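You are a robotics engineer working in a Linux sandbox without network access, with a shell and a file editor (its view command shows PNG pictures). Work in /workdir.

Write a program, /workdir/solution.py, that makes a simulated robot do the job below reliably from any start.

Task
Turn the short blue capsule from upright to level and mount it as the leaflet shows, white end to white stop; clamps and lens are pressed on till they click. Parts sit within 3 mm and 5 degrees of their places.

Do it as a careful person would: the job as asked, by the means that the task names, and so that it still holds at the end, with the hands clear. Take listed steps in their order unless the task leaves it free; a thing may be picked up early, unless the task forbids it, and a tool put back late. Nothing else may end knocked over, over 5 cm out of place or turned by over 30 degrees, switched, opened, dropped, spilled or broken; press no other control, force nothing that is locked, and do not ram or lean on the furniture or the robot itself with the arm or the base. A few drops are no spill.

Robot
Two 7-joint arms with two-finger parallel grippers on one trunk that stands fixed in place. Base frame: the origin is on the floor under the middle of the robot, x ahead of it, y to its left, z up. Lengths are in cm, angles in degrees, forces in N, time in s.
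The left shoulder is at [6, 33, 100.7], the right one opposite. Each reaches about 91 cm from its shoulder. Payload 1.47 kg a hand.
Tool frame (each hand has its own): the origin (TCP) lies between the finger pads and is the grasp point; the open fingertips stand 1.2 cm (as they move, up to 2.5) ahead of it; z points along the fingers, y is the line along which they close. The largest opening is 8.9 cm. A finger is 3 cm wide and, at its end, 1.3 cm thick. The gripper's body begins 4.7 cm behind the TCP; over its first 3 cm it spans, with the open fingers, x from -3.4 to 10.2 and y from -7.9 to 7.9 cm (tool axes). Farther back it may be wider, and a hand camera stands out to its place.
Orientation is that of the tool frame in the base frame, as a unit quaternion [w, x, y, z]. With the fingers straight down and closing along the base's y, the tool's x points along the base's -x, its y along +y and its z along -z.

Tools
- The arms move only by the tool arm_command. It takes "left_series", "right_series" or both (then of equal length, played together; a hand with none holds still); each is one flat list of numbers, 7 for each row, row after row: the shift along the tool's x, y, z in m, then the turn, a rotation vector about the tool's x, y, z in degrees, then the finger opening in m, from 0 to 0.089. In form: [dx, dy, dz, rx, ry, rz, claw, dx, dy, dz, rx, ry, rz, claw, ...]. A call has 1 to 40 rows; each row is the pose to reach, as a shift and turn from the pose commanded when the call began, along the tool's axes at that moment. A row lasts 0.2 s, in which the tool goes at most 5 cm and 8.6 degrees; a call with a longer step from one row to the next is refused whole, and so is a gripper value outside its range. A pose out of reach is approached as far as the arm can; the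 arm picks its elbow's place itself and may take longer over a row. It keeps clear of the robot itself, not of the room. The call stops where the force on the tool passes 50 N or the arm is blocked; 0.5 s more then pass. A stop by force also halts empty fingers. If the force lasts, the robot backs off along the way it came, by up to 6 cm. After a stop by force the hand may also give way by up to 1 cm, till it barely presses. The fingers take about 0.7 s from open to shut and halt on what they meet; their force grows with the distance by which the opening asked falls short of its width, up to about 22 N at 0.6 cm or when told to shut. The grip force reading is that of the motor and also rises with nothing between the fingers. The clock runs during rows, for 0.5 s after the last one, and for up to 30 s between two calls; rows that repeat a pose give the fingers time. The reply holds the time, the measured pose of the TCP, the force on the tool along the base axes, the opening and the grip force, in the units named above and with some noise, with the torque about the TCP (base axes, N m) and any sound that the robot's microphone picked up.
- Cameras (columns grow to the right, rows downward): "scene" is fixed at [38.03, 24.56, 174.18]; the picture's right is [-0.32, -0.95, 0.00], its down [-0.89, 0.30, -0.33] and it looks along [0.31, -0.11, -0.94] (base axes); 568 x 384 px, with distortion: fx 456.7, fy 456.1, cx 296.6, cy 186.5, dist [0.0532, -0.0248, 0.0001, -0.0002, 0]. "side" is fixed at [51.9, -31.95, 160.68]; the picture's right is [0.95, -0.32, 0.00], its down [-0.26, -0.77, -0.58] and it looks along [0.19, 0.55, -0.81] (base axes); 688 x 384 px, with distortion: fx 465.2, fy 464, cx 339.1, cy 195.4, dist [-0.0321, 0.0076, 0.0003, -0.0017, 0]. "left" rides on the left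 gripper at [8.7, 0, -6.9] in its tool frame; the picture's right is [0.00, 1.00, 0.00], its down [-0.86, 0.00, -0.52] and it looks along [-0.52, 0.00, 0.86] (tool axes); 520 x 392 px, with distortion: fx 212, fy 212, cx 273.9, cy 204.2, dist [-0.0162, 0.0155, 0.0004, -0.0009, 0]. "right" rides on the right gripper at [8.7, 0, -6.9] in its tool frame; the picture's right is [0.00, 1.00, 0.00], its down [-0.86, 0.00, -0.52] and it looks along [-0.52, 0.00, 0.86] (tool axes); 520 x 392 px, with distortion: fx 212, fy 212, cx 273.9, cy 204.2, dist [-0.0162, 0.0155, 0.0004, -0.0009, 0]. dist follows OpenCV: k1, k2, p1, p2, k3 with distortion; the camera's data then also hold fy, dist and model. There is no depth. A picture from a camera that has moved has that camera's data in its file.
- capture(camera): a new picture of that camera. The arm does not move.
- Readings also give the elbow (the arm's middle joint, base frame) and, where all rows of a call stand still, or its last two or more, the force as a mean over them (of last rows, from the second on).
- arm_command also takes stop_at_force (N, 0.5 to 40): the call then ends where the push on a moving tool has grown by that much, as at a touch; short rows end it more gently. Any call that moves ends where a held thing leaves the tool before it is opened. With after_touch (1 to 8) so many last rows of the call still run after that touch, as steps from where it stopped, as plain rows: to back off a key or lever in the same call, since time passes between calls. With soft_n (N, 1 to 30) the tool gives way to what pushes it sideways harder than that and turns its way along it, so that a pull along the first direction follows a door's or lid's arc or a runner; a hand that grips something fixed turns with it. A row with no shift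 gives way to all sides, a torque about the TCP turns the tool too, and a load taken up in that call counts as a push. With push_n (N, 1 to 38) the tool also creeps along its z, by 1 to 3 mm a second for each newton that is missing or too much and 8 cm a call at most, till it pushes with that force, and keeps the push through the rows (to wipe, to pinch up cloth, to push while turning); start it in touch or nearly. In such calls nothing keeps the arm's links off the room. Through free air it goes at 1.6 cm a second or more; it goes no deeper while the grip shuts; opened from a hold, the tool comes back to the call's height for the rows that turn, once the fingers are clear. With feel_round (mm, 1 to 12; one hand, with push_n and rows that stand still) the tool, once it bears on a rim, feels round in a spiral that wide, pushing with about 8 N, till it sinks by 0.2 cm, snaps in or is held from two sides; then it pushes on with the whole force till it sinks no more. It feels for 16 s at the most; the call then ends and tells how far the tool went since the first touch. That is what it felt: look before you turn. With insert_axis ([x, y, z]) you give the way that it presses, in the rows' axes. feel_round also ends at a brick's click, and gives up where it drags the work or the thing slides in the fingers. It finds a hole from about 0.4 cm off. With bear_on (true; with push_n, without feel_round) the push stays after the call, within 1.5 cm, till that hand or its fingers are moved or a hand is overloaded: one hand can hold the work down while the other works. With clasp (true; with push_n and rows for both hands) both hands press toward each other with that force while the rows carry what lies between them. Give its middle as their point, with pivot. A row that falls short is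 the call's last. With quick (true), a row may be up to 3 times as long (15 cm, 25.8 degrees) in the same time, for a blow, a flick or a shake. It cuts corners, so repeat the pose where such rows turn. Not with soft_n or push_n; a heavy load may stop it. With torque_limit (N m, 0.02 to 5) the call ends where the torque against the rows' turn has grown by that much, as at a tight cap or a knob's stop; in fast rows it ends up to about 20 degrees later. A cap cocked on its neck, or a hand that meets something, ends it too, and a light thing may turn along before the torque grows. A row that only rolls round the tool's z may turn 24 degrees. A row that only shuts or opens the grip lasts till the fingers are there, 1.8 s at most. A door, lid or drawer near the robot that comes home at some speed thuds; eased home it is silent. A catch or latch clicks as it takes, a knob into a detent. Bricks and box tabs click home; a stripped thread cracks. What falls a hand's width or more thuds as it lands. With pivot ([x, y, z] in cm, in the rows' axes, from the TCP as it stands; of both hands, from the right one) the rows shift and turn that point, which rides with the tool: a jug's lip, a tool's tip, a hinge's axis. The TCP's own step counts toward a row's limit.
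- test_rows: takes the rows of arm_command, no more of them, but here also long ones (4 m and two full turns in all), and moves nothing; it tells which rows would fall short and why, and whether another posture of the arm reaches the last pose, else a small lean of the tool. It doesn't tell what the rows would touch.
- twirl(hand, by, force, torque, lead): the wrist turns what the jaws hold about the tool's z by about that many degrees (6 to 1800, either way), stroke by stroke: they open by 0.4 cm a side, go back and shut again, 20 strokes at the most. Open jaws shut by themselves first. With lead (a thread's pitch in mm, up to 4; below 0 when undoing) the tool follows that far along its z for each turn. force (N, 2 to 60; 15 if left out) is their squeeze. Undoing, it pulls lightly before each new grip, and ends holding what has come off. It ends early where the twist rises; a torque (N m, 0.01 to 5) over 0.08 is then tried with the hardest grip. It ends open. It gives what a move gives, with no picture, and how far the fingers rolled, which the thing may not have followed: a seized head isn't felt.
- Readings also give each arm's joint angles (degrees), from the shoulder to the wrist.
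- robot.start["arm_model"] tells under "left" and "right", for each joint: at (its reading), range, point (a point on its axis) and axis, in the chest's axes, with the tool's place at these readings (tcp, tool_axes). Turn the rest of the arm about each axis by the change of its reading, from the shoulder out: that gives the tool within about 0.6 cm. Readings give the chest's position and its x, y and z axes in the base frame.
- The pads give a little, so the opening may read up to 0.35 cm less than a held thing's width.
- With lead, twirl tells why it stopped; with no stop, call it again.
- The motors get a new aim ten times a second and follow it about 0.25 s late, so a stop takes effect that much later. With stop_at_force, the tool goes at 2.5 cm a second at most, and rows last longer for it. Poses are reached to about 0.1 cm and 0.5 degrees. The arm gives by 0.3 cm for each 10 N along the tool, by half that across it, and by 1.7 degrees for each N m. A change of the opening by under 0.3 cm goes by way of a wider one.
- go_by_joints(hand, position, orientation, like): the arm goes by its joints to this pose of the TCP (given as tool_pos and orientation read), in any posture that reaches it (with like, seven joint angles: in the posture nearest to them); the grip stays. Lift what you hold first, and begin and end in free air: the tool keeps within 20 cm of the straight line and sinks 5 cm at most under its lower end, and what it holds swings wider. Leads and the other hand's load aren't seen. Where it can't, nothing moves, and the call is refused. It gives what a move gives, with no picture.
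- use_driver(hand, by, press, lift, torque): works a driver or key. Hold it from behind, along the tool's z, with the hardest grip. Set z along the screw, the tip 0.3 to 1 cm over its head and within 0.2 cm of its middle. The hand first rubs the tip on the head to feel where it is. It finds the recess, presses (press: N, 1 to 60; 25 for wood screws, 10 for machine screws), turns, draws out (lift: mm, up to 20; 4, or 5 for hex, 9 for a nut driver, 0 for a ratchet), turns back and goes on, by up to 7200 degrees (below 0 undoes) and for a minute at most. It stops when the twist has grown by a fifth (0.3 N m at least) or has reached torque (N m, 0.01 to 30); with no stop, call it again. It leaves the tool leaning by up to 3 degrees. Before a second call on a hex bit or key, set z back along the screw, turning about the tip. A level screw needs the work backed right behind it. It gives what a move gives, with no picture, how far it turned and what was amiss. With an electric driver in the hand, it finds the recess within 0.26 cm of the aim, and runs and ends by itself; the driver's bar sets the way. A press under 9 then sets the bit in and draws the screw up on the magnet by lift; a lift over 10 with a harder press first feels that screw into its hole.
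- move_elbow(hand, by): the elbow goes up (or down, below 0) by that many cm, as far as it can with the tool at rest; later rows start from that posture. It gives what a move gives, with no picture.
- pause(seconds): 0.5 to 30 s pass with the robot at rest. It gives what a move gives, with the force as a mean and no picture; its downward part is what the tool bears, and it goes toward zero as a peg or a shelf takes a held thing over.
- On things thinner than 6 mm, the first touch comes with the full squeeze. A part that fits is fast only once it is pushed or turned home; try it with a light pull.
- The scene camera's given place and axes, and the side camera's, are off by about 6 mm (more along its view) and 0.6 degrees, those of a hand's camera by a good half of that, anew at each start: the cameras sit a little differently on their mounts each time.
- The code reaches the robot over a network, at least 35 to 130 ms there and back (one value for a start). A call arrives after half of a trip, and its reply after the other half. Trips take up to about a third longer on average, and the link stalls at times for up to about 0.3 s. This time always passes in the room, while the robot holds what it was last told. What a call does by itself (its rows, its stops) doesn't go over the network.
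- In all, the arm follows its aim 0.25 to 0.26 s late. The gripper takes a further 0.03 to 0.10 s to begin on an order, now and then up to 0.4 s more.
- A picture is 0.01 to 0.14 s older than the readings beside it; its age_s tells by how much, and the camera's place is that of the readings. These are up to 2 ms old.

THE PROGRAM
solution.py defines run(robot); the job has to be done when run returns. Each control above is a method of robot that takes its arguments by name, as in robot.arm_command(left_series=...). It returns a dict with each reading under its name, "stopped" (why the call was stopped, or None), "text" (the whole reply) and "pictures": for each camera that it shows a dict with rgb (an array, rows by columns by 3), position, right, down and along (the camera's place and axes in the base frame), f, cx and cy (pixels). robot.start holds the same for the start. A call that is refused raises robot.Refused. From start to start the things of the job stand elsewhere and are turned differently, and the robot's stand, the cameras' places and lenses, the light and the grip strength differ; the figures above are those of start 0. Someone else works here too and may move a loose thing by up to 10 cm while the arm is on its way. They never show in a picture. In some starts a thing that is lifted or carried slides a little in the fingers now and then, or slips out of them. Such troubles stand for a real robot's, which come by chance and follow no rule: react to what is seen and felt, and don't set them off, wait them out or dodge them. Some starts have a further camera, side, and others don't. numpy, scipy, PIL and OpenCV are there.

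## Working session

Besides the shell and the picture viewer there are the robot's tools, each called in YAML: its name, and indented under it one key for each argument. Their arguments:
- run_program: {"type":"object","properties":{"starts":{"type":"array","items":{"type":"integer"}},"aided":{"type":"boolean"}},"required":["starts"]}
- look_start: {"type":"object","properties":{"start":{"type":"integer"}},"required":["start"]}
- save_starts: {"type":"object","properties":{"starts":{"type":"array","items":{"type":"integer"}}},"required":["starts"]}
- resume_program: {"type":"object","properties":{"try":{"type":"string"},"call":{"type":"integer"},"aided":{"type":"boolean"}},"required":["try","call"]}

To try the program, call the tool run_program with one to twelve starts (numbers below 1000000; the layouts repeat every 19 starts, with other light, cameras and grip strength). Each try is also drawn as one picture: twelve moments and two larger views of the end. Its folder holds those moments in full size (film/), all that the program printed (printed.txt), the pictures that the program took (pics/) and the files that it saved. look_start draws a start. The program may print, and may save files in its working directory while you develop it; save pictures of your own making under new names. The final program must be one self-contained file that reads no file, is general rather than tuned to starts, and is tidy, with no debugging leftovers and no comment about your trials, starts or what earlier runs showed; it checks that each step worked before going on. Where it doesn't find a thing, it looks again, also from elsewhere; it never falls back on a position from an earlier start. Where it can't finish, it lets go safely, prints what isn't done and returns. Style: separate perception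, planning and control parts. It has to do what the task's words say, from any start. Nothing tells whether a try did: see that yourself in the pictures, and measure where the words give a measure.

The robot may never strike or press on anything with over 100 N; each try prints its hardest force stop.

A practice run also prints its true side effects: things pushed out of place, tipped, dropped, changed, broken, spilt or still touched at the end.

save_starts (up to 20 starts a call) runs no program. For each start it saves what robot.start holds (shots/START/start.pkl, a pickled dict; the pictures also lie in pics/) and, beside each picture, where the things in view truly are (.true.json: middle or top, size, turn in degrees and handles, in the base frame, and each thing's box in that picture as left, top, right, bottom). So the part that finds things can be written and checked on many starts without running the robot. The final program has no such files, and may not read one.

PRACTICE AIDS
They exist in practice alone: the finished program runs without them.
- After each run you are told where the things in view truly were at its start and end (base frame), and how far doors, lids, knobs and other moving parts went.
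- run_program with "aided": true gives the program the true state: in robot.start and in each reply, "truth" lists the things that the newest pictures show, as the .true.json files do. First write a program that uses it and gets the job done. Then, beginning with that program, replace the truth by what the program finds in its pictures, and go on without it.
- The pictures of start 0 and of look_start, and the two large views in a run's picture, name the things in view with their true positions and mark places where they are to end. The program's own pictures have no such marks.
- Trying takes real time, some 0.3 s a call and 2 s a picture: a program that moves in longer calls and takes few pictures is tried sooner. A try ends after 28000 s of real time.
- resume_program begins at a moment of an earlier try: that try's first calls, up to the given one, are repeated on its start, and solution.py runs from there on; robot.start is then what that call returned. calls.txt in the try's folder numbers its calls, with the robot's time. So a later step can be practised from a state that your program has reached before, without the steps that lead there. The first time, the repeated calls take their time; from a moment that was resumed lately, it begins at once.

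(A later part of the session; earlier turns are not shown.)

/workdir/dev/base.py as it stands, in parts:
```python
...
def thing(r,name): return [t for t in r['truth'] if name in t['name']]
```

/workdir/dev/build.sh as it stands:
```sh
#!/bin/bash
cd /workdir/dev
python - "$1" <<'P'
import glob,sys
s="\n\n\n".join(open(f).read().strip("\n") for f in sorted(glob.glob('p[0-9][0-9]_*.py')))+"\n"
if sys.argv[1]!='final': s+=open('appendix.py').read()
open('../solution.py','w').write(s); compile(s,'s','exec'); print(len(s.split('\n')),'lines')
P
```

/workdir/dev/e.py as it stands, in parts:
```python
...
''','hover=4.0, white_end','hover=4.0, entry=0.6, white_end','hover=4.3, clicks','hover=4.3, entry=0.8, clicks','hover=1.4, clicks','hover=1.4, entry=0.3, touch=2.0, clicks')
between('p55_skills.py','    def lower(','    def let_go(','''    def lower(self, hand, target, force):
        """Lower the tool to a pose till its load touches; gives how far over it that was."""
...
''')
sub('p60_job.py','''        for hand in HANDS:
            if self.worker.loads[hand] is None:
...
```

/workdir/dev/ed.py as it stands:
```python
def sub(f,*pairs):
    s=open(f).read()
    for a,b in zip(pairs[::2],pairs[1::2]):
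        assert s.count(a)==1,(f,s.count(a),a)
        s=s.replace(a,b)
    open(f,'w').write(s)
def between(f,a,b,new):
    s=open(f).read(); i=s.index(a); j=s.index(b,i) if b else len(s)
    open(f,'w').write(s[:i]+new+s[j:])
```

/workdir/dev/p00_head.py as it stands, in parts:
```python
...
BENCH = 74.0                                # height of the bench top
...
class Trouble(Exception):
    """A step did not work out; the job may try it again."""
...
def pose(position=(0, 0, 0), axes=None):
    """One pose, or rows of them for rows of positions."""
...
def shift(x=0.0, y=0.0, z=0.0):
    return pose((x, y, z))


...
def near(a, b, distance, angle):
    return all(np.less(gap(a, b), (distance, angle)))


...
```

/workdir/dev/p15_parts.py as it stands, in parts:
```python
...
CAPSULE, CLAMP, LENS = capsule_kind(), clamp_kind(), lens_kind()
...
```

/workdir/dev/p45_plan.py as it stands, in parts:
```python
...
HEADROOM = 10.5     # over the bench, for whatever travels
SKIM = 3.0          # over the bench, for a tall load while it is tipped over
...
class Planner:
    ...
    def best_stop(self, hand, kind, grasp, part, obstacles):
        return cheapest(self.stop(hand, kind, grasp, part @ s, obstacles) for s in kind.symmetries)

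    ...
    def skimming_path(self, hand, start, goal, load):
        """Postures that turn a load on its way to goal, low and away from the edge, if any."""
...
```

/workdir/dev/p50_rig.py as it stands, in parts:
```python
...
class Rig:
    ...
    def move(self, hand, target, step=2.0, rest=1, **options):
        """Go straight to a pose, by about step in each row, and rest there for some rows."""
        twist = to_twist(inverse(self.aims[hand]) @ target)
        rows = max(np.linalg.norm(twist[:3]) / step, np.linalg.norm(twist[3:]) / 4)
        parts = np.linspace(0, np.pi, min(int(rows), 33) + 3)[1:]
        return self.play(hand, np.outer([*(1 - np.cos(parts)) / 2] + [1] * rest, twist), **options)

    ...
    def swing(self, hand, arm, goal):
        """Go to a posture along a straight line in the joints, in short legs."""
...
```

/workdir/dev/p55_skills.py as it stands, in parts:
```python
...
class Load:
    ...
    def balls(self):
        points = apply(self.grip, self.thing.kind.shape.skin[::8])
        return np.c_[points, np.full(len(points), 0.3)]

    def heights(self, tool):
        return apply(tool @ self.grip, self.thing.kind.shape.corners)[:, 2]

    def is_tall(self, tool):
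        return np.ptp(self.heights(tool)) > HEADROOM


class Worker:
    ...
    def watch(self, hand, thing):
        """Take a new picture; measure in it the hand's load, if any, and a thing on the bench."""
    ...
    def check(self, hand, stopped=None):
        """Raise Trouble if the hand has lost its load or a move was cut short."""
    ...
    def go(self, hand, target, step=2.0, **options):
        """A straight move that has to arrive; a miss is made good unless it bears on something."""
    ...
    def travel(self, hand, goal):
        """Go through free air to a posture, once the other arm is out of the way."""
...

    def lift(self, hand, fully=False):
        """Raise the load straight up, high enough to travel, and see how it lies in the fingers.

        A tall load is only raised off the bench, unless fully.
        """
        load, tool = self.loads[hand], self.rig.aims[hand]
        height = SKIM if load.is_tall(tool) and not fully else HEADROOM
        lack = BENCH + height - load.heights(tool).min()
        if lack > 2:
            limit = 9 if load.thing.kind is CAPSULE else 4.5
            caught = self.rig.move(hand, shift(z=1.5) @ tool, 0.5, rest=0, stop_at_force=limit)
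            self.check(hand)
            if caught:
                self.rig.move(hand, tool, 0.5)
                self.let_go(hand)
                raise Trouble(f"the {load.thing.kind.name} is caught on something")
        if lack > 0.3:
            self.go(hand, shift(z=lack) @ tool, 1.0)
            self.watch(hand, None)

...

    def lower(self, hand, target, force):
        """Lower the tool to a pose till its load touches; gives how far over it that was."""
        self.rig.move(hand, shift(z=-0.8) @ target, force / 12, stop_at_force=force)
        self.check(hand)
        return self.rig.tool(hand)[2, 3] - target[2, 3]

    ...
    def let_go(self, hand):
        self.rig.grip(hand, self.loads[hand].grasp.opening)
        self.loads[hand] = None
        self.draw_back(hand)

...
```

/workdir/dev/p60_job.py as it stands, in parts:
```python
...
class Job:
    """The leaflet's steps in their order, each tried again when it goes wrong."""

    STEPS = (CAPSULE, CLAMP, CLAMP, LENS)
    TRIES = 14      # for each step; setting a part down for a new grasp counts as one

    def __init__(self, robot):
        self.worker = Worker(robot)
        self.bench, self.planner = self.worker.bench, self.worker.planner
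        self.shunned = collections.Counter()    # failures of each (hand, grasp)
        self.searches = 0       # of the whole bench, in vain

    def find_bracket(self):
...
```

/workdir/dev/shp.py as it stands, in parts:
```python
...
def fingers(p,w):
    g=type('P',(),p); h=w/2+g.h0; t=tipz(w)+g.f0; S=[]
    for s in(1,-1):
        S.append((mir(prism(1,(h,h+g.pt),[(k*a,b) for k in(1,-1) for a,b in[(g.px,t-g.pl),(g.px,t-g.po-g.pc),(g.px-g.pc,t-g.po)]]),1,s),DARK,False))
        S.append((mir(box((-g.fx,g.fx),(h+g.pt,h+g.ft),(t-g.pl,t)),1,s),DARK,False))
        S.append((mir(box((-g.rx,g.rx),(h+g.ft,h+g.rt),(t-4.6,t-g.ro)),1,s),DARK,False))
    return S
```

```bash
cd /workdir/dev; cat p00_head.py p50_rig.py; grep -n "def fit_grip" -A60 p20_view.py p30_scene.py | head -120
```

```text
"""Lay the capsule in its bracket, press both clamps on, then the lens.

Lengths are in cm, angles in degrees, forces in N. A pose is a 4 x 4 matrix.
The parts of this file: geometry, models, perception, planning, control, the job.
"""
import collections
import functools
import itertools
import re
from dataclasses import dataclass, field, replace

import cv2
import numpy as np
from scipy import ndimage
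from scipy.spatial import ConvexHull
from scipy.spatial.transform import Rotation

HANDS = ("right", "left")
BENCH = 74.0                                # height of the bench top
WORK_AREA = ((49.0, 94.0), (-52.0, 52.0))   # where loose parts are looked for
WIDE_OPEN = 8.9


def other_hand(hand):
    return HANDS[1 - HANDS.index(hand)]


class Trouble(Exception):
    """A step did not work out; the job may try it again."""


class Lost(Trouble):
    """A thing does not show from anywhere."""


class Moved(Trouble):
    """A thing stands elsewhere than a step was planned for."""


# ======================================================================
# Geometry
# ======================================================================

def pose(position=(0, 0, 0), axes=None):
    """One pose, or rows of them for rows of positions."""
    result = np.tile(np.eye(4), np.shape(position)[:-1] + (1, 1))
    result[..., :3, 3] = position
    if axes is not None:
        result[..., :3, :3] = axes
    return result


def shift(x=0.0, y=0.0, z=0.0):
    return pose((x, y, z))


def rotations(axis, radians):
    """Rotation matrices about the named axis, for an array of angles."""
    k = "xyz".index(axis)
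    i, j = (k + 1) % 3, (k + 2) % 3
    result = np.zeros(np.shape(radians) + (3, 3))
    result[..., k, k] = 1
    result[..., i, i] = result[..., j, j] = np.cos(radians)
    result[..., j, i] = np.sin(radians)
    result[..., i, j] = -result[..., j, i]
    return result


def turn(axis, degrees):
    return pose(axes=rotations(axis, np.radians(degrees)))


def inverse(p):
    return pose(-p[:3, :3].T @ p[:3, 3], p[:3, :3].T)


def apply(p, points):
    return np.asarray(points) @ p[:3, :3].T + p[:3, 3]


def from_twist(twist):
    """The pose of six numbers: a shift, then a rotation vector in degrees. Also for rows."""
    twist = np.asarray(twist, float)
    return pose(twist[..., :3], Rotation.from_rotvec(twist[..., 3:], degrees=True).as_matrix())


def to_twist(p):
    return np.r_[p[:3, 3], Rotation.from_matrix(p[:3, :3]).as_rotvec(degrees=True)]


def about(point, motion):
    """A motion that turns round the origin, made to turn round a point instead."""
    return pose(point) @ motion @ pose(-point)


def gap(a, b):
    """Distance and angle between two poses."""
    twist = to_twist(inverse(a) @ b)
    return np.linalg.norm(twist[:3]), np.linalg.norm(twist[3:])


def near(a, b, distance, angle):
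    return all(np.less(gap(a, b), (distance, angle)))


def unit(vectors):
    return vectors / np.maximum(np.linalg.norm(vectors, axis=-1, keepdims=True), 1e-9)


def ramp(values, low, high):
    return np.clip((values - low) / (high - low), 0, 1)


def grid(*axes):
    return np.array(list(itertools.product(*axes)), float)


def prism(axis, span, profile):
    """The corners of a profile drawn out over span along the axis with that index."""
    return np.array([np.insert(np.array(p, float), axis, end) for end in span for p in profile])


def lathe(profile, sides=24):
    """The corners of a body turned about z; the profile lists (radius, z)."""
    angles = np.arange(sides) * 2 * np.pi / sides
    return np.array([(r * np.cos(a), r * np.sin(a), z) for r, z in profile for a in angles])


# ======================================================================
# Control: the robot's calls
# ======================================================================

class Rig:
    """The robot's moves and readings, in terms of poses."""

    def __init__(self, robot):
        self.robot, self.readings = robot, dict(robot.start)
        self.aims = {hand: self.tool(hand) for hand in HANDS}      # the poses last commanded
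        self.claws = dict.fromkeys(HANDS, WIDE_OPEN)
        self.force = np.zeros(3)    # on the tool that was last commanded
        self.latched = None         # True after a click was heard, False after a pop

    def tool(self, hand):
        w, x, y, z = self.readings[f"{hand}_orientation"]
        return pose(self.readings[f"{hand}_tool_pos"], Rotation.from_quat([x, y, z, w]).as_matrix())

    def joints(self, hand):
        return np.array(self.readings[f"{hand}_joint angles"], float)

    def width(self, hand):
        return self.readings[f"{hand}_gripper_width"]

    def call(self, hand, aim, control, /, **arguments):
        """Make a call that ends at aim if all goes well; gives why it was stopped, or None."""
        reply = control(**arguments)
        self.readings.update(reply)
        self.force = np.array(reply.get(f"{hand}_mean force", reply[f"{hand}_wrist_force"]), float)
        for sound in re.findall("snap|click|pop", str(reply.get("heard"))):
            self.latched = sound != "pop"
        arrived = not reply["stopped"] and near(aim, self.tool(hand), 0.35, 1.5)
        self.aims[hand] = aim if arrived else self.tool(hand)
        return reply["stopped"]

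    def play(self, hand, twists, **options):
        """Rows of twists from the pose last commanded."""
        rows = [[*twist[:3] / 100, *twist[3:], self.claws[hand] / 100] for twist in twists]
        options[f"{hand}_series"] = np.ravel(rows).tolist()
        aim = self.aims[hand] @ from_twist(twists[-1])
        return self.call(hand, aim, self.robot.arm_command, **options)

    def move(self, hand, target, step=2.0, rest=1, **options):
        """Go straight to a pose, by about step in each row, and rest there for some rows."""
        twist = to_twist(inverse(self.aims[hand]) @ target)
        rows = max(np.linalg.norm(twist[:3]) / step, np.linalg.norm(twist[3:]) / 4)
        parts = np.linspace(0, np.pi, min(int(rows), 33) + 3)[1:]
        return self.play(hand, np.outer([*(1 - np.cos(parts)) / 2] + [1] * rest, twist), **options)

    def rise(self, hand, height):
        """Shift the tool up a little, whatever it bears on, and read the force there."""
        self.move(hand, shift(z=height) @ self.aims[hand], 0.3, rest=4)

    def grip(self, hand, opening):
        self.claws[hand] = opening
        self.play(hand, np.zeros((1, 6)))

    def push(self, hand, force, rows=10, **options):
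        """Push straight down with a force; the push stays on."""
        down = (-self.aims[hand][2, :3]).tolist()
        stopped = self.play(hand, np.zeros((rows, 6)), push_n=force, insert_axis=down, **options)
        self.aims[hand] = self.tool(hand)
        return stopped

    def go_by_joints(self, hand, arm, goal):
        tool = arm.tool(goal)
        x, y, z, w = Rotation.from_matrix(tool[:3, :3]).as_quat().tolist()
        return self.call(hand, tool, self.robot.go_by_joints, hand=hand, like=goal.tolist(),
                         position=tool[:3, 3].tolist(), orientation=[w, x, y, z])

    def go_by_rows(self, hand, arm, goal):
        """Lead the tool along the way that it takes on a straight line in the joints."""
        start, parts = self.joints(hand), (1 - np.cos(np.linspace(0, np.pi, 25)[1:])) / 2
        return self.play(hand, [to_twist(inverse(self.aims[hand]) @ arm.tool(joints))
                                for joints in start + np.outer(parts, goal - start)])

    def swing(self, hand, arm, goal):
        """Go to a posture along a straight line in the joints, in short legs."""
        start = self.joints(hand)
        legs = int((np.abs(goal - start) / ([45] * 6 + [110])).max()) + 1
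        for joints in np.linspace(start, goal, legs + 1)[1:]:
            try:
                stopped = self.go_by_joints(hand, arm, joints)
            except self.robot.Refused:
                if self.claws[hand]:
                    raise
                # With a load, even free ways are refused at times.
                halfway = (self.joints(hand) + joints) / 2
                stopped = self.go_by_rows(hand, arm, halfway) or self.go_by_rows(hand, arm, joints)
            if stopped:
                return stopped
        return None

    def picture(self, camera):
        return self.robot.capture(camera=camera)["pictures"][camera]


p30_scene.py:21:def fit_grip(view, kind, grip, opening):
p30_scene.py-22-    """The pose of a held part in the tool frame, and its support.
p30_scene.py-23-
p30_scene.py-24-    Between the pads a part can only slide along them, mostly downward, and swing about the
p30_scene.py-25-    closing line. It is taken to lie as before unless the picture shows it elsewhere.
p30_scene.py-26-    """
p30_scene.py-27-    down = -view.tool[2]
p30_scene.py-28-    pads = (view.tool @ shift(z=fingertip(opening) - 1)
p30_scene.py-29-            @ turn("y", np.degrees(np.arctan2(down[0], down[2]))))
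p30_scene.py-30-    # The lens is so nearly a ball that a swing would pass for a slide.
p30_scene.py-31-    freedom = np.array([0.2, 1, 1, 0.4, 0.1, 0.4]) if kind is LENS else 1
p30_scene.py-32-    spread = np.array([0.25, 0.04, 0.25, 0.5, 3, 0.5]) * freedom
p30_scene.py-33-    held, mask = view.tool @ grip, view.uncovered(load=False)
p30_scene.py-34-
p30_scene.py-35-    def fit(start, reach=7, bonus=0.0):
p30_scene.py-36-        p, support = fit_edges([Tracer(view, kind.shape, view.own[:2])], start, pads, spread, reach)
p30_scene.py-37-        return support + 2 * likeness(view, mask, kind.shape, p[None])[0] + bonus, support, p
p30_scene.py-38-
p30_scene.py-39-    def variants(xs, zs, swings):
p30_scene.py-40-        slips = from_twist(grid(xs, [0], zs, [0], swings, [0]) * freedom)
p30_scene.py-41-        return pads @ slips @ inverse(pads) @ held
p30_scene.py-42-
p30_scene.py-43-    fits = [fit(held, 2, 0.1), fit(held, 7, 0.1)]
p30_scene.py-44-    if best_of(fits)[1] < 0.65:
p30_scene.py-45-        fits += map(fit, variants((-0.5, 0, 0.5), (0, 0.7), (-12, 0, 12)))
p30_scene.py-46-        for slide, swing in ((1.8, 100), (5.1, 10)) if kind is not LENS else ():
p30_scene.py-47-            offsets = np.arange(-slide, slide + 0.1, 0.3)
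p30_scene.py-48-            moved = variants(offsets, offsets, range(-swing, swing + 1, 5))
p30_scene.py-49-            fits += map(fit, moved[np.argsort(-likeness(view, mask, kind.shape, moved))[:6]])
p30_scene.py-50-    _, support, found = best_of(fits)
p30_scene.py-51-    before, after = (view.pixels(apply(p, kind.shape.skin)) for p in (held, found))
p30_scene.py-52-    shifted = np.linalg.norm(after - before, axis=1)[view.inside(before)].mean() > 0.8
p30_scene.py-53-    return inverse(view.tool) @ found if shifted else grip, support
p30_scene.py-54-
p30_scene.py-55-
p30_scene.py-56-def lens_attitude(tracers, rough):
p30_scene.py-57-    """The pose of the lens, which is nearly a ball: only its fine outline tells how it lies."""
p30_scene.py-58-    centre = LENS.shape.centre
p30_scene.py-59-    middle = apply(rough, centre)
p30_scene.py-60-
p30_scene.py-61-    def misfit(p):
p30_scene.py-62-        fits = (fit_edges([t], p, pose(middle), [0.3] * 3 + [0.01] * 3, 3) for t in tracers)
p30_scene.py-63-        offsets = [tracer.match(q, [], 3)[1] for tracer, (q, seen) in zip(tracers, fits) if seen]
p30_scene.py-64-        blur = np.minimum(np.abs(np.concatenate([[1.5], *offsets])), 1.5).mean()
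p30_scene.py-65-        return blur + 0.05 * (p[2, 2] < -0.5)       # it seldom stands on its dome
p30_scene.py-66-
p30_scene.py-67-    resting = [pose(middle - apply(turned, centre)) @ turned for turned in LENS.attitudes(10)]
p30_scene.py-68-    return min([rough] + resting, key=misfit)
p30_scene.py-69-
p30_scene.py-70-
p30_scene.py-71-def round_about(point, radius):
p30_scene.py-72-    return [(c - radius, c + radius) for c in point[:2]]
p30_scene.py-73-
p30_scene.py-74-
p30_scene.py-75-def best_of(found):
p30_scene.py-76-    return max(found, key=lambda pair: pair[0])
p30_scene.py-77-
p30_scene.py-78-
p30_scene.py-79-class Bench:
p30_scene.py-80-    """What is known of the things on the bench, kept up to date from pictures."""
p30_scene.py-81-
```

```bash
cd /workdir/dev; export OMP_NUM_THREADS=1 OPENBLAS_NUM_THREADS=1; mkdir -p bak5; cp p[0-9]*.py bak5/; python - <<'P'
from ed import *
between('p55_skills.py','    def lift(self, hand, fully=False):','    def lower(self, hand, target, force):','''    def ease_out(self, hand):
        """Raise the load a little and gently; if it is caught on something, leave it there."""
        kind, tool = self.loads[hand].thing.kind, self.rig.aims[hand]
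        limit = 9 if kind is CAPSULE else 4.5
        caught = self.rig.move(hand, shift(z=1.5) @ tool, 0.5, rest=0, stop_at_force=limit)
        self.check(hand)
        if caught:
            self.rig.move(hand, tool, 0.5)
            self.let_go(hand)
            raise Trouble(f"the {kind.name} is caught on something")

    def lift(self, hand, fully=False):
        """Raise the load straight up, high enough to travel, and see how it lies in the fingers.

        A tall load is only raised off the bench, unless fully.
        """
        load = self.loads[hand]
        for allowed in (0.3, 0.8, 0.8):     # a load that slides in the fingers stays behind
            tool = self.rig.aims[hand]
            height = SKIM if load.is_tall(tool) and not fully else HEADROOM
            lack = BENCH + height - load.heights(tool).min()
            if lack < allowed:
                break
            if lack > 2:
                self.ease_out(hand)
            self.go(hand, shift(z=lack) @ tool, 1.0)
            self.watch(hand, None)

    # ---------- placing ----------

    def stop_for(self, hand, part):
        """The Stop at which the load, as it is held now, takes a pose."""
        load, obstacles = self.loads[hand], self.planner.obstacles(hand)
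        kind = load.thing.kind
        stop = (self.planner.stop(hand, kind, load.grasp, part, obstacles)
                or self.planner.best_stop(hand, kind, load.grasp, part, obstacles))
        if stop is None:
            raise Trouble(f"the {kind.name} can't be put there as it is held")
        return stop

    def tip_over(self, hand, goal):
        """Go to a posture with a tall load kept close over the bench; tells whether it got there.

        It gives up where there is no room for that, or the load shifts in the fingers.
        """
        load, arm = self.loads[hand], self.planner.arms[hand]
        path = self.planner.skimming_path(hand, self.rig.joints(hand), goal, load.balls())
        grip = load.grip
        for joints in path:
            self.check(hand, self.rig.swing(hand, arm, joints))
            self.watch(hand, None)
            if not near(load.grip, grip, 0.8, 6):
                return False
        return bool(path)

    def bring(self, hand, part):
        """Carry the load to high over a pose that it is to take; gives the Stop there."""
        for fully in (False, False, True):
            self.lift(hand, fully)
            stop = self.stop_for(hand, part)
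            low = self.loads[hand].is_tall(self.rig.tool(hand)) and not fully
            if not low or self.tip_over(hand, stop.joints["above"]):
                break
        if not near(self.rig.tool(hand), stop.above, 4, 15):
            self.travel(hand, stop.joints["above"])
        self.go(hand, stop.above)
        return stop

''')
sub('p60_job.py','TRIES = 14 ','TRIES = 20 ')
P
awk 'length>100 {print FILENAME":"FNR}' p[0-9]*.py; cat appendix.py; ./build.sh
```

```text
# ---------------- DEV APPENDIX ----------------
import pickle, time, traceback, builtins
np.set_printoptions(precision=2, suppress=True, linewidth=200)
LOG=[]; TRUTH={'t':None}; LOGF=open('log.txt','w'); DROP={}
def log(*a): builtins.print(*a,file=LOGF,flush=True)
def print(*a): builtins.print(*a); log('>>',*a)
def true_pose(t):
    c=t['centre']; n=t['name']
    if 'blue' in n:
        if t['tilt']==90 and c[2]>82: return shift(c[0],c[1],74)@turn('z',t['yaw']+180)@CAPSULE.stand
        return shift(*c)@turn('z',t['yaw'])@shift(z=-0.4) if t['tilt']<3 else None
    h={'bracket':2.6,'clamp':3.55,'lens':1.1}[n.split()[-1]]
    return shift(c[0],c[1],c[2]-h)@turn('z',t['yaw']) if t['tilt']<4 else None
def terr(kind,p):
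    if not TRUTH['t'] or p is None: return ''
    ts=[t for t in TRUTH['t'] if t['name'].split()[-1]==kind.name]
    if not ts: return 'notruth'
    m=apply(p,kind.shape.centre); t=min(ts,key=lambda t:np.linalg.norm(np.array(t['centre'])-m))
    if true_pose(t) is None: return f"ERRC {m-t['centre']} tilt {np.degrees(np.arccos(np.clip(p[2,2],-1,1))):.0f} vs {t['tilt']} yaw {np.degrees(np.arctan2(p[1,0],p[0,0])):.0f} vs {t['yaw']} z{t['centre'][2]}"
    q=Thing(kind,true_pose(t)).nearest(p)
    return f"ERR {to_twist(inverse(q)@p)} tilt{t['tilt']}"
def _wrap(cls,name,after,before=None):
    f=getattr(cls,name) if cls else globals()[name]
    def g(*a,**k):
        t0=time.process_time()
        if before: before(*a,**k)
        r=f(*a,**k); after(r,time.process_time()-t0,*a,**k); return r
    if cls: setattr(cls,name,g)
    else: globals()[name]=g
def _call(r,dt,self,hand,aim,control,/,**k):
    R=self.readings
    if R.get('truth'): note(R['truth'],self)
    NC[0]+=1
    ex={a:b for a,b in k.items() if 'series' not in a and a not in('hand','position','orientation','like','insert_axis')}
    n=len(k.get(hand+'_series',[]))//7
    extra=[l[:150] for l in R['text'].split('\n') if not l.startswith(('left_','right_','chest','clock','right joints','left joints','stopped'))]
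    log(f"   #{NC[0]} t={R['clock']} {hand[0]} {'goj' if not n else 'rows%d'%n} {ex or ''} at {np.array(R[hand+'_tool_pos'])} e{self.tool(hand)[:3,3]-aim[:3,3]} F{self.force} w{R[hand+'_gripper_width']}",(f"q{self.joints(hand).round().astype(int)}" if not n else ''),(r[:110] if r else ''),extra or '')
NC=[0]; KNOWN=[]
def note(truth,rig):
    TRUTH['t']=truth
    for t in truth:
        c=np.array(t['centre']); n=t['name'].split()[-1]
        if any(rig.claws[h]==0 and rig.width(h)>1 and np.linalg.norm(rig.tool(h)[:3,3]-c)<7 for h in HANDS): continue
        if not any(k[0]==n and np.linalg.norm(k[1]-c)<0.5 and abs(k[2]-t['tilt'])<8 for k in KNOWN):
            KNOWN.append((n,c,t['tilt'])); log('STATE',n,c,t['tilt'],t['yaw'])
_wrap(Rig,'call',_call)
_rigcall=Rig.call
def _refusal(self,hand,aim,control,/,**k):
    try: return _rigcall(self,hand,aim,control,**k)
    except self.robot.Refused as e:
        log('>> REFUSED',hand,self.joints(hand).round(),'->',np.round(k.get('like',[])),str(e)[:260]); raise
Rig.call=_refusal
def _picture(self,camera):
    r=self.robot.capture(camera=camera); NC[0]+=1
    if r.get('truth'): note(r['truth'],self)
    return r['pictures'][camera]
Rig.picture=_picture
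def _look(v,dt,self,cam):
    LOG.append(dict(cam=cam,rgb=v.rgb.astype('uint8'),pose=v.pose,focal=v.focal,centre=v.centre,lens=v.lens,arms=v.arms,tool=v.tool,truth=TRUTH['t'],width=self.rig.width(cam) if cam in HANDS else None,
        load=(self.loads[cam].thing.kind.name,self.loads[cam].grip) if self.loads.get(cam) else None,things=[(t.kind.name,t.pose,t.seen_close,t.seat) for t in self.bench.things]))
    log(f"  look {len(LOG)-1} {cam} {dt:.1f}s", np.median(self.mounts[cam],axis=0) if cam in HANDS and 0<len(self.mounts[cam])<3 and not self.loads[cam] else '')
_wrap(Worker,'look',_look)
_KS={k.shape:k for k in(BRACKET,CAPSULE,CLAMP,LENS)}
def _found(tag):
    def f(r,dt,*a):
        k=_KS.get([x for x in a if isinstance(x,Shape)][0],BRACKET)
        log('   ',tag,k.name,'%.2f'%r[0],None if r[1] is None else r[1][:3,3],terr(k,r[1]),'%.1fs'%dt)
    return f
_wrap(None,'search_bench',_found('search')); _wrap(None,'search_space',_found('SPACE'))
_wrap(None,'fit_edges',lambda r,dt,tr,*a: log('    FREEFIT %.2f'%r[1],terr(_KS[tr[0].shape],r[0])) if len(tr)>1 and r[1]>(0.7 if tr[0].shape is LENS.shape else 0.35) else None)
_wrap(None,'white_contrast',lambda r,dt,*a: log('    white %.2f'%r) if abs(r)<0.7 and r else None)
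_wrap(None,'fit_mount',lambda r,dt,v,o: log('    mount',r[0],'%.2f'%r[1]) if r[1]<0.75 else None)
_wrap(None,'fit_grip',lambda r,dt,v,kind,grip,o: log('    grip',kind.name,'d',to_twist(r[0]@inverse(grip)),'%.2f'%r[1],terr(kind,v.tool@r[0]),'%.1fs'%dt))
_wrap(Bench,'refine',lambda r,dt,b,v,th,start,play: log('    refine',th.kind.name,r[0][:3,3],'d',to_twist(inverse(start)@r[0])[[0,1,2,5]],'%.2f'%r[1],terr(th.kind,r[0])))
_wrap(Bench,'settled',lambda r,dt,b,k,p: log('    SETTLED',k.name,r[:3,3],r[2,:3],terr(k,r)))
_wrap(Bench,'shows_seated',lambda r,dt,b,v,p,s: log('    SHOWS',p.kind.name,r))
def _gi(g,kind): return (kind.grasps+kind.rescues).index(g) if g in kind.grasps+kind.rescues else f'PLUCK w{g.width:.1f} gc{g.cost:.1f}'
def _d(st,kind): return st and f"{st.hand} g{_gi(st.grasp,kind)} c={st.cost:.1f} q={st.joints['above'].round().astype(int)} at {st.part[:3,3]} up{st.part[2,:3].round(1)}"
_wrap(Job,'choose',lambda r,dt,j,kind: log('ROUTE',kind.name,_d(r.take,kind),'->',_d(r.leave,kind),'SEAT' if r.seat is not None else 'DOWN','%.1fs'%dt))
for _n in('lower','holds','press','seat'): _wrap(Worker,_n,lambda r,dt,*a,_n=_n: log('  ',_n.upper(),'=',r))
for _n in('take','mount','set_down','inspect','examine','track_down','overview','confirm','put_aside','touch_down'): _wrap(Worker,_n,lambda *a,**k:None,lambda *a,_n=_n,**k: log('==',_n))
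_run=run
def run(robot):
    TRUTH['t']=robot.start.get('truth')
    try: _run(robot)
    except Exception: print(traceback.format_exc())
    log('CPU',time.process_time())
    pickle.dump(LOG,open('log.pkl','wb'))
2458 lines
```

```bash
cd /workdir/dev; export OMP_NUM_THREADS=1 OPENBLAS_NUM_THREADS=1; cat tgrip.py; timeout 500 python tgrip.py 023,026 2>&1 | tail -30
```

```text
exec(open('lib.py').read())
E=collections.defaultdict(list)
for f in sorted(sum([glob.glob(f'/workdir/runs/{r}*/log.pkl') for r in sys.argv[1].split(',')],[])):
    L=pickle.load(open(f,'rb')); g=None
    for i,e in enumerate(L):
        if not e['load']: g=None; continue
        kind=KINDS[e['load'][0]]
        if sys.argv[2:] and kind.name not in sys.argv[2:]: continue
        if g is None: g=g0=e['load'][1]; seq=[]; E[kind.name].append((f.split('/')[-2],i,seq))
        v=view_of(e); gn,s=fit_grip(v,kind,g,round(e['width'],1))
        if s>0.4: g=gn
        if e['truth']:
            ts=[t for t in e['truth'] if t['name'].split()[-1]==kind.name]
            if not ts: continue
            def err(g):
                bel=apply(e['tool']@g,kind.shape.centre); t=min(ts,key=lambda t:np.linalg.norm(np.array(t['centre'])-bel)); return bel-t['centre']
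        else:
            def err(g): return apply(e['tool']@g,kind.shape.centre)-apply(e['tool']@g0,kind.shape.centre)
        old=L[i+1]['load'][1] if i+1<len(L) and L[i+1]['load'] else g
        seq.append((*err(g),*err(old),s))
for k,v in E.items():
    a=np.concatenate([np.array(s).reshape(-1,7) for _,_,s in v]); a=a[np.abs(a[:,:3]).max(1)<2]
    print(k,len(a),'rms new',np.sqrt((a[:,:3]**2).mean(0)),'old',np.sqrt((a[:,3:6]**2).mean(0)),'max',np.abs(a[:,:6]).max(0),'supp',np.percentile(a[:,6],[0,5,50]))
    for n,i,s in v:
        s=np.array(s).reshape(-1,7)
        if len(s) and np.abs(s[:,:3]).max()>0.35: print('  ',n,i,s[np.abs(s[:,:3]).max(1).argmax()])
capsule 73 rms new [0.09 0.1  0.1 ] old [0.12 0.11 0.29] max [0.24 0.28 0.33 0.64 0.46 2.34] supp [0.57 0.65 0.83]
clamp 186 rms new [0.08 0.08 0.15] old [0.08 0.08 0.15] max [0.24 0.21 0.4  0.24 0.21 0.41] supp [0.34 0.72 0.84]
   026_start16 15 [-0.14 -0.17 -0.38 -0.16 -0.18 -0.41  0.73]
   026_start16 24 [ 0.08 -0.05 -0.4   0.08 -0.05 -0.4   0.77]
lens 119 rms new [0.09 0.08 0.1 ] old [0.11 0.08 0.22] max [0.29 0.22 0.27 0.27 0.28 0.66] supp [0.62 0.69 0.89]
```

run_program:
  starts: [302,317,318,319,320,321,322,323,324,325,326,327]
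  aided: false

```text
start 302: the program ran to its end; ended at 449 s after 246 calls; force stops 0; side effects: none; picture: runs/037_start302/film.png
truly, at the start (base frame, cm): capsule bracket middle [70.8, -2.8, 76.6], turned -64.0 degrees; short blue capsule middle [54.7, -11.9, 82.5], turned -153.0 degrees; black strap clamp middle [61.1, 20.5, 77.5], turned -69.0 degrees; black strap clamp middle [73.4, 25.3, 77.5], turned -70.0 degrees; orange lens middle [56.1, 4.7, 75.1], turned 107.0 degrees
truly, at the end (base frame, cm): capsule bracket middle [70.6, -2.7, 76.6], turned -64.0 degrees; short blue capsule middle [70.7, -2.7, 78.5], turned -64.0 degrees; black strap clamp middle [68.6, 1.4, 78.4], turned 117.0 degrees; black strap clamp middle [72.7, -6.8, 78.4], turned -63.0 degrees; orange lens middle [70.7, -2.7, 81.5], turned 80.0 degrees
Done: capsule, both clamps and lens are mounted.

start 317: the program ran to its end; ended at 1038 s after 503 calls; force stops 0; side effects: none; picture: runs/037_start317/film.png
truly, at the start (base frame, cm): capsule bracket middle [63.0, -9.2, 76.6], turned -107.0 degrees; short blue capsule middle [66.1, -32.4, 82.5], turned 158.0 degrees; black strap clamp middle [73.5, 20.0, 77.5], turned -129.0 degrees; black strap clamp middle [59.0, 13.3, 77.5], turned -72.0 degrees; orange lens middle [81.3, 18.8, 75.1], turned -56.0 degrees
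truly, at the end (base frame, cm): capsule bracket middle [63.0, -9.2, 76.6], turned -106.0 degrees; short blue capsule middle [63.0, -9.2, 78.5], turned -106.0 degrees; black strap clamp middle [61.8, -13.6, 78.4], turned 74.0 degrees; black strap clamp middle [64.3, -4.7, 78.4], turned 74.0 degrees; orange lens middle [63.0, -9.2, 81.5], turned -72.0 degrees
Trouble: the capsule is no longer where it was.
Trouble: the capsule can't be put there as it is held.
Trouble: the capsule slipped out of the fingers.
Trouble: the capsule slipped out of the fingers.
Trouble: the capsule is no longer where it was.
Trouble: the capsule is no longer where it was.
Trouble: the capsule is no longer where it was.
Trouble: the capsule slipped out of the fingers.
Done: capsule, both clamps and lens are mounted.

start 318: the program ran to its end; ended at 337 s after 184 calls; force stops 0; side effects: none; picture: runs/037_start318/film.png
truly, at the start (base frame, cm): capsule bracket middle [66.9, -0.3, 76.6], turned -19.0 degrees; short blue capsule middle [56.3, -21.4, 82.5], turned 180.0 degrees; black strap clamp middle [73.2, 26.2, 77.5], turned -123.0 degrees; black strap clamp middle [71.8, 17.0, 77.5], turned -112.0 degrees; orange lens middle [81.6, 24.7, 75.1], turned -123.0 degrees
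truly, at the end (base frame, cm): capsule bracket middle [67.0, -0.3, 76.6], turned -19.0 degrees; short blue capsule middle [67.0, -0.3, 78.5], turned -19.0 degrees; black strap clamp middle [71.4, -1.8, 78.4], turned 161.0 degrees; black strap clamp middle [62.7, 1.2, 78.4], turned -19.0 degrees; orange lens middle [67.0, -0.3, 81.5], turned -142.0 degrees
Done: capsule, both clamps and lens are mounted.

start 319: the program ran to its end; ended at 332 s after 180 calls; force stops 0; side effects: none; picture: runs/037_start319/film.png
truly, at the start (base frame, cm): capsule bracket middle [68.4, 0.2, 76.6], turned -178.0 degrees; short blue capsule middle [59.9, -23.4, 82.5], turned -169.0 degrees; black strap clamp middle [72.9, 21.3, 77.5], turned -115.0 degrees; black strap clamp middle [57.1, 10.6, 77.5], turned -92.0 degrees; orange lens middle [60.7, -13.3, 75.1], turned 133.0 degrees
truly, at the end (base frame, cm): capsule bracket middle [68.4, 0.0, 76.6], turned -178.0 degrees; short blue capsule middle [68.3, 0.1, 78.5], turned -178.0 degrees; black strap clamp middle [73.0, 0.2, 78.4], turned -178.0 degrees; black strap clamp middle [63.8, -0.2, 78.4], turned -178.0 degrees; orange lens middle [68.3, 0.1, 81.5], turned 159.0 degrees
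Done: capsule, both clamps and lens are mounted.

start 320: the program ran to its end; ended at 564 s after 289 calls; force stops 0; side effects: none; picture: runs/037_start320/film.png
truly, at the start (base frame, cm): capsule bracket middle [63.2, -5.0, 76.6], turned -143.0 degrees; short blue capsule middle [54.6, -24.9, 82.5], turned -170.0 degrees; black strap clamp middle [74.9, 18.5, 77.5], turned -69.0 degrees; black strap clamp middle [61.0, 10.8, 77.5], turned -82.0 degrees; orange lens middle [69.5, -19.0, 75.1], turned -3.0 degrees
truly, at the end (base frame, cm): capsule bracket middle [63.5, -4.7, 76.6], turned -143.0 degrees; short blue capsule middle [63.5, -4.7, 78.5], turned -143.0 degrees; black strap clamp middle [67.1, -2.0, 78.4], turned -143.0 degrees; black strap clamp middle [59.8, -7.5, 78.4], turned -143.0 degrees; orange lens middle [63.5, -4.7, 81.5], turned -2.0 degrees
Trouble: the capsule can't be put there as it is held.
Trouble: the capsule slipped out of the fingers.
Trouble: the clamp is no longer where it was.
Done: capsule, both clamps and lens are mounted.

start 321: the program ran to its end; ended at 350 s after 195 calls; force stops 0; side effects: none; picture: runs/037_start321/film.png
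truly, at the start (base frame, cm): capsule bracket middle [70.8, -2.8, 76.6], turned -64.0 degrees; short blue capsule middle [54.7, -11.9, 82.5], turned -153.0 degrees; black strap clamp middle [61.1, 20.5, 77.5], turned -69.0 degrees; black strap clamp middle [73.4, 25.3, 77.5], turned -70.0 degrees; orange lens middle [56.1, 4.7, 75.1], turned 107.0 degrees
truly, at the end (base frame, cm): capsule bracket middle [70.7, -2.5, 76.6], turned -64.0 degrees; short blue capsule middle [70.6, -2.5, 78.5], turned -64.0 degrees; black strap clamp middle [72.7, -6.7, 78.4], turned 117.0 degrees; black strap clamp middle [68.6, 1.6, 78.4], turned -64.0 degrees; orange lens middle [70.6, -2.5, 81.5], turned 84.0 degrees
Done: capsule, both clamps and lens are mounted.

start 322: the program ran to its end; ended at 378 s after 210 calls; force stops 0; side effects: none; picture: runs/037_start322/film.png
truly, at the start (base frame, cm): capsule bracket middle [69.2, 0.5, 76.6], turned 43.0 degrees; short blue capsule middle [60.8, -29.2, 82.5], turned -146.0 degrees; black strap clamp middle [61.3, 27.8, 77.5], turned -86.0 degrees; black strap clamp middle [74.5, 18.4, 77.5], turned -50.0 degrees; orange lens middle [67.8, 20.5, 75.1], turned 1.0 degrees
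truly, at the end (base frame, cm): capsule bracket middle [69.1, 0.3, 76.6], turned 43.0 degrees; short blue capsule middle [69.1, 0.3, 78.5], turned 43.0 degrees; black strap clamp middle [72.4, 3.4, 78.4], turned -137.0 degrees; black strap clamp middle [65.7, -2.9, 78.4], turned 44.0 degrees; orange lens middle [69.1, 0.3, 81.5], turned 29.0 degrees
Trouble: the capsule is not where the grasp was planned.
Done: capsule, both clamps and lens are mounted.

start 323: the program ran to its end; ended at 426 s after 233 calls; force stops 0; side effects: none; picture: runs/037_start323/film.png
truly, at the start (base frame, cm): capsule bracket middle [71.2, 9.4, 76.6], turned 128.0 degrees; short blue capsule middle [60.4, -7.0, 82.5], turned -173.0 degrees; black strap clamp middle [66.9, 38.8, 77.5], turned -77.0 degrees; black strap clamp middle [63.8, 25.6, 77.5], turned -88.0 degrees; orange lens middle [68.0, 46.0, 75.1], turned -35.0 degrees
truly, at the end (base frame, cm): capsule bracket middle [71.2, 9.4, 76.6], turned 128.0 degrees; short blue capsule middle [71.2, 9.3, 78.5], turned 128.0 degrees; black strap clamp middle [74.0, 5.7, 78.4], turned 128.0 degrees; black strap clamp middle [68.4, 13.0, 78.4], turned 128.0 degrees; orange lens middle [71.2, 9.3, 81.5], turned 54.0 degrees
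Trouble: the fingers did not close on the lens.
Done: capsule, both clamps and lens are mounted.

start 324: the program ran to its end; ended at 306 s after 172 calls; force stops 0; side effects: none; picture: runs/037_start324/film.png
truly, at the start (base frame, cm): capsule bracket middle [69.3, -12.3, 76.6], turned 156.0 degrees; short blue capsule middle [71.8, -38.5, 82.5], turned 174.0 degrees; black strap clamp middle [64.6, 20.5, 77.5], turned -126.0 degrees; black strap clamp middle [64.8, 5.7, 77.5], turned -111.0 degrees; orange lens middle [75.3, 18.4, 75.1], turned 23.0 degrees
truly, at the end (base frame, cm): capsule bracket middle [69.6, -12.4, 76.6], turned 156.0 degrees; short blue capsule middle [69.7, -12.5, 78.5], turned 156.0 degrees; black strap clamp middle [65.4, -10.5, 78.4], turned -24.0 degrees; black strap clamp middle [73.8, -14.3, 78.4], turned 156.0 degrees; orange lens middle [69.7, -12.5, 81.5], turned 13.0 degrees
Done: capsule, both clamps and lens are mounted.

start 325: the program ran to its end; ended at 310 s after 169 calls; force stops 0; side effects: none; picture: runs/037_start325/film.png
truly, at the start (base frame, cm): capsule bracket middle [63.2, 2.2, 76.6], turned 81.0 degrees; short blue capsule middle [61.8, -14.0, 82.5], turned -166.0 degrees; black strap clamp middle [62.7, 36.5, 77.5], turned -85.0 degrees; black strap clamp middle [56.4, 29.6, 77.5], turned -95.0 degrees; orange lens middle [60.6, 21.7, 75.1], turned -4.0 degrees; leaflet middle [84.9, 14.2, 87.3], turned -91.0 degrees
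truly, at the end (base frame, cm): capsule bracket middle [63.1, 2.2, 76.6], turned 81.0 degrees; short blue capsule middle [63.1, 2.1, 78.5], turned 81.0 degrees; black strap clamp middle [63.8, 6.7, 78.4], turned -99.0 degrees; black strap clamp middle [62.4, -2.4, 78.4], turned 81.0 degrees; orange lens middle [63.1, 2.1, 81.5], turned 113.0 degrees
Done: capsule, both clamps and lens are mounted.

start 326: the program ran to its end; ended at 626 s after 322 calls; force stops 0; side effects: none; picture: runs/037_start326/film.png
truly, at the start (base frame, cm): capsule bracket middle [71.6, -10.0, 76.6], turned 31.0 degrees; short blue capsule middle [55.1, -27.5, 82.5], turned 178.0 degrees; black strap clamp middle [67.7, 31.4, 77.5], turned -112.0 degrees; black strap clamp middle [62.0, 15.3, 77.5], turned -49.0 degrees; orange lens middle [71.7, 4.1, 75.1], turned -178.0 degrees
truly, at the end (base frame, cm): capsule bracket middle [71.7, -10.0, 76.6], turned 32.0 degrees; short blue capsule middle [71.6, -10.0, 78.5], turned 32.0 degrees; black strap clamp middle [75.6, -7.6, 78.4], turned -148.0 degrees; black strap clamp middle [67.8, -12.4, 78.4], turned 32.0 degrees; orange lens middle [71.6, -10.0, 81.5], turned -152.0 degrees
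Trouble: the clamp can't be put there as it is held.
Trouble: the clamp is no longer where it was.
Done: capsule, both clamps and lens are mounted.

start 327: the program ran to its end; ended at 289 s after 171 calls; force stops 0; side effects: none; picture: runs/037_start327/film.png
truly, at the start (base frame, cm): capsule bracket middle [67.5, -8.0, 76.6], turned -101.0 degrees; short blue capsule middle [62.5, -39.1, 82.5], turned -168.0 degrees; black strap clamp middle [64.5, 18.0, 77.5], turned -117.0 degrees; black strap clamp middle [67.4, 6.4, 77.5], turned -97.0 degrees; orange lens middle [67.4, 25.2, 75.1], turned 38.0 degrees
truly, at the end (base frame, cm): capsule bracket middle [67.8, -8.0, 76.6], turned -101.0 degrees; short blue capsule middle [67.8, -8.1, 78.5], turned -101.0 degrees; black strap clamp middle [66.9, -12.6, 78.4], turned -101.0 degrees; black strap clamp middle [68.7, -3.5, 78.4], turned -101.0 degrees; orange lens middle [67.8, -8.1, 81.5], turned 28.0 degrees
Done: capsule, both clamps and lens are mounted.
```

```bash
cd /workdir/runs/037_start317; grep -nE "^(==|>>|ROUTE)|SETTLED|grip capsule" log.txt | cut -c1-210 | head -150
```

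```text
1:== overview
19:== inspect
26:== inspect
34:ROUTE capsule right g30 c=1.2 q=[  -6   10   11  125 -116   27  -49] at [ 66.29 -32.71  82.48] up[1. 0. 0.] -> right g30 c=0.1 q=[ 16  24   0 106  41  40 -87] at [63.09 -9.23 78.08] up[0. 0. 1.] SEAT 2.4s
35:== take
48:>> Trouble: the capsule is no longer where it was.
50:== track_down
51:== overview
59:== examine
76:    SETTLED capsule [ 72.54 -27.91  76.82] [-0.   -0.94 -0.35] 
77:ROUTE capsule right gPLUCK w5.1 gc1.3 c=0.0 q=[   4   33    1   87    5   52 -123] at [ 72.54 -27.91  76.82] up[-0.  -0.9 -0.4] -> None DOWN 15.1s
78:== take
92:== put_aside
96:    grip capsule d [0.09 0.01 0.01 0.04 0.09 0.36] 0.82  0.2s
97:== set_down
101:    grip capsule d [-0. -0.  0.  0.  0.  0.] 0.81  0.3s
103:== touch_down
109:== inspect
117:ROUTE capsule right g115 c=0.0 q=[  0  18   0 107   0  55  90] at [ 59.72 -33.11  76.67] up[ 0.  -0.6 -0.8] -> right g115 c=0.7 q=[ -32   40    4   99   74  100 -140] at [ 60.03 -33.35  82.48] up[1. 0. 0.] 
118:== take
132:== set_down
136:    grip capsule d [ 0.22 -0.01 -0.08 -0.1   0.22 -0.06] 0.81  5.0s
142:    grip capsule d [-0.  0. -0.  0.  0.  0.] 0.82  0.3s
144:== touch_down
150:== inspect
159:ROUTE capsule right g21 c=0.6 q=[ 45  24 -22 120 -80  74 141] at [ 59.99 -33.6   82.48] up[1. 0. 0.] -> right g21 c=0.0 q=[ 21  29  -1  95  11  50 120] at [62.95 -9.17 78.08] up[0. 0. 1.] SEAT 2.3s
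160:== take
182:== mount
186:    grip capsule d [-2.69  0.01  0.81  0.43  0.74  0.07] 0.85  5.7s
190:    grip capsule d [ 0.  0. -0.  0.  0.  0.] 0.84  0.3s
191:>> Trouble: the capsule can't be put there as it is held.
192:== put_aside
193:== set_down
196:    grip capsule d [ 0.  0. -0.  0.  0.  0.] 0.85  0.4s
199:    grip capsule d [ 0.  0. -0.  0.  0.  0.] 0.85  0.3s
202:    grip capsule d [ 0.  0. -0.  0.  0.  0.] 0.86  0.3s
205:    grip capsule d [ 0.  0. -0.  0.  0.  0.] 0.80  0.3s
208:    grip capsule d [ 0.  0. -0.  0.  0.  0.] 0.82  0.3s
211:    grip capsule d [ 0.  0. -0.  0.  0.  0.] 0.80  0.3s
214:    grip capsule d [ 0.  0. -0.  0.  0.  0.] 0.74  0.3s
217:    grip capsule d [ 0.  0. -0.  0.  0.  0.] 0.73  0.4s
219:== touch_down
225:== inspect
232:ROUTE capsule right g15 c=0.0 q=[  1  18  -1 110   0  52   0] at [ 59.57 -32.92  76.22] up[0. 0. 1.] -> right g15 c=0.0 q=[ 22  34   1  86  -1  60 130] at [62.95 -9.17 78.08] up[0. 0. 1.] SEAT 2.6s
233:== take
248:== mount
253:>> Trouble: the capsule slipped out of the fingers.
256:== track_down
257:== overview
264:== examine
281:    SETTLED capsule [ 60.59 -32.79  76.22] [-0.  0.  1.] 
282:ROUTE capsule right g9 c=0.0 q=[  0  14   0 119   0  37  -2] at [ 60.59 -32.79  76.22] up[-0.  0.  1.] -> right g9 c=0.0 q=[ 26  40  -1  75  -7  72 135] at [62.95 -9.17 78.08] up[0. 0. 1.] SEAT 2.3s
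283:== take
297:== mount
301:    grip capsule d [ 0.06  0.01  0.04 -0.08  0.26  0.11] 0.72  0.3s
306:>> Trouble: the capsule slipped out of the fingers.
308:== track_down
309:== overview
316:== examine
334:    SETTLED capsule [ 73.55 -15.08  76.95] [-0.   -0.35 -0.94] 
335:ROUTE capsule right gPLUCK w5.5 gc1.8 c=0.0 q=[ 20  39   0  81 -15  43 129] at [ 73.55 -15.08  76.95] up[-0.  -0.4 -0.9] -> None DOWN 12.8s
336:== take
345:>> Trouble: the capsule is no longer where it was.
347:== track_down
348:== overview
355:== examine
372:    SETTLED capsule [ 73.36 -14.98  76.82] [ 0.   -0.92  0.4 ] 
373:ROUTE capsule right g87 c=1.5 q=[ 8 33  2 92 22 38 91] at [ 73.36 -14.98  76.82] up[ 0.  -0.9  0.4] -> right g87 c=1.1 q=[-49  17  30 147 -46 -51   8] at [ 60.03 -33.35  82.48] up[1. 0. 0.] DOWN 3.1s
374:== take
385:>> Trouble: the capsule is no longer where it was.
388:== track_down
389:== overview
396:== examine
413:    SETTLED capsule [ 73.38 -15.1   76.82] [-0.   -0.92  0.39] 
414:ROUTE capsule right g85 c=1.5 q=[ 14  38   0  81  -7  50 118] at [ 73.38 -15.1   76.82] up[-0.  -0.9  0.4] -> right g85 c=0.3 q=[ -32   37    5  100   74  101 -138] at [ 60.23 -33.    82.48] up[1. 0. 0.] DO
415:== take
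426:>> Trouble: the capsule is no longer where it was.
429:== track_down
430:== overview
437:== examine
454:    SETTLED capsule [ 73.58 -15.06  76.71] [-0.    0.68 -0.74] 
455:ROUTE capsule right g165 c=2.1 q=[ 15  35  -1  87 -10  42 122] at [ 73.58 -15.06  76.71] up[-0.   0.7 -0.7] -> right g165 c=1.0 q=[ 61  28 -35 121 -82  76 144] at [ 60.03 -32.65  82.48] up[1. 0. 0.] DOWN 2.
456:== take
471:== set_down
476:>> Trouble: the capsule slipped out of the fingers.
478:== track_down
479:== overview
486:== examine
504:    SETTLED capsule [ 70.91 -15.88  76.69] [-0.    0.65 -0.76] 
505:ROUTE capsule right g157 c=1.3 q=[ 7 41  2 76 21 60 96] at [ 70.91 -15.88  76.69] up[-0.   0.7 -0.8] -> right g157 c=0.9 q=[ 32  29  -8 103 -62  85 133] at [ 60.03 -32.65  82.48] up[1. 0. 0.] DOWN 2.4s
506:== take
522:== set_down
526:    grip capsule d [ 0.01  0.05  0.03  0.41  0.28 -0.3 ] 0.66  0.4s
532:    grip capsule d [-0.  0. -0.  0.  0.  0.] 0.76  0.3s
534:== touch_down
540:== inspect
548:ROUTE capsule right g17 c=0.9 q=[ -56   30   32  121   82   77 -146] at [ 59.69 -32.65  82.48] up[1. 0. 0.] -> right g17 c=0.0 q=[ 21  33   2  88  -1  60 130] at [62.95 -8.96 78.08] up[0. 0. 1.] SEAT 1.3s
549:== take
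572:== mount
576:    grip capsule d [ 0.1   0.01 -0.09  0.16  0.44  0.11] 0.59  2.8s
579:    grip capsule d [ 0. -0.  0.  0.  0.  0.] 0.61  3.1s
582:    grip capsule d [ 0. -0.  0.  0.  0.  0.] 0.62  3.0s
585:    grip capsule d [ 0. -0.  0.  0.  0.  0.] 0.52  2.9s
588:    grip capsule d [ 0. -0.  0.  0.  0.  0.] 0.58  4.4s
591:    grip capsule d [ 0. -0.  0.  0.  0.  0.] 0.51  4.4s
594:    grip capsule d [ 0. -0.  0.  0.  0.  0.] 0.51  5.0s
597:    grip capsule d [ 0. -0.  0.  0.  0.  0.] 0.59  4.6s
600:    grip capsule d [ 0. -0.  0.  0.  0.  0.] 0.48  4.6s
603:    grip capsule d [ 0. -0.  0.  0.  0.  0.] 0.58  4.8s
606:    grip capsule d [ 0. -0.  0.  0.  0.  0.] 0.58  5.1s
610:    grip capsule d [ 0. -0.  0.  0.  0.  0.] 0.66  0.4s
615:    grip capsule d [ 0. -0.  0.  0.  0.  0.] 0.66  0.3s
627:== confirm
631:ROUTE clamp left g2 c=0.0 q=[ 22  28   0  91  -8  68 -44] at [59.61 13.96 74.  ] up[0. 0. 1.] -> left g2 c=0.3 q=[ 30  49   0  59  10  70 100] at [64.21 -4.8  74.85] up[0. 0. 1.] SEAT 5.9s
632:== take
652:== mount
687:== confirm
691:ROUTE clamp left g3 c=0.0 q=[ 17  41  -1  74 -21  58  78] at [73.46 20.12 74.  ] up[0. 0. 1.] -> left g3 c=0.8 q=[ 31  54   6  53  15  68 -77] at [ 61.73 -13.48  74.85] up[0. 0. 1.] SEAT 1.7s
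692:== take
708:== mount
750:== confirm
754:ROUTE lens left g3 c=0.3 q=[10 51  1 62 -1 46  2] at [81.41 18.87 74.  ] up[0. 0. 1.] -> left g3 c=0.2 q=[37 37  0 86 -6 38 15] at [62.91 -9.28 80.42] up[0. 0. 1.] SEAT 7.9s
755:== take
770:== mount
805:== confirm
811:>> Done: capsule, both clamps and lens are mounted.
```

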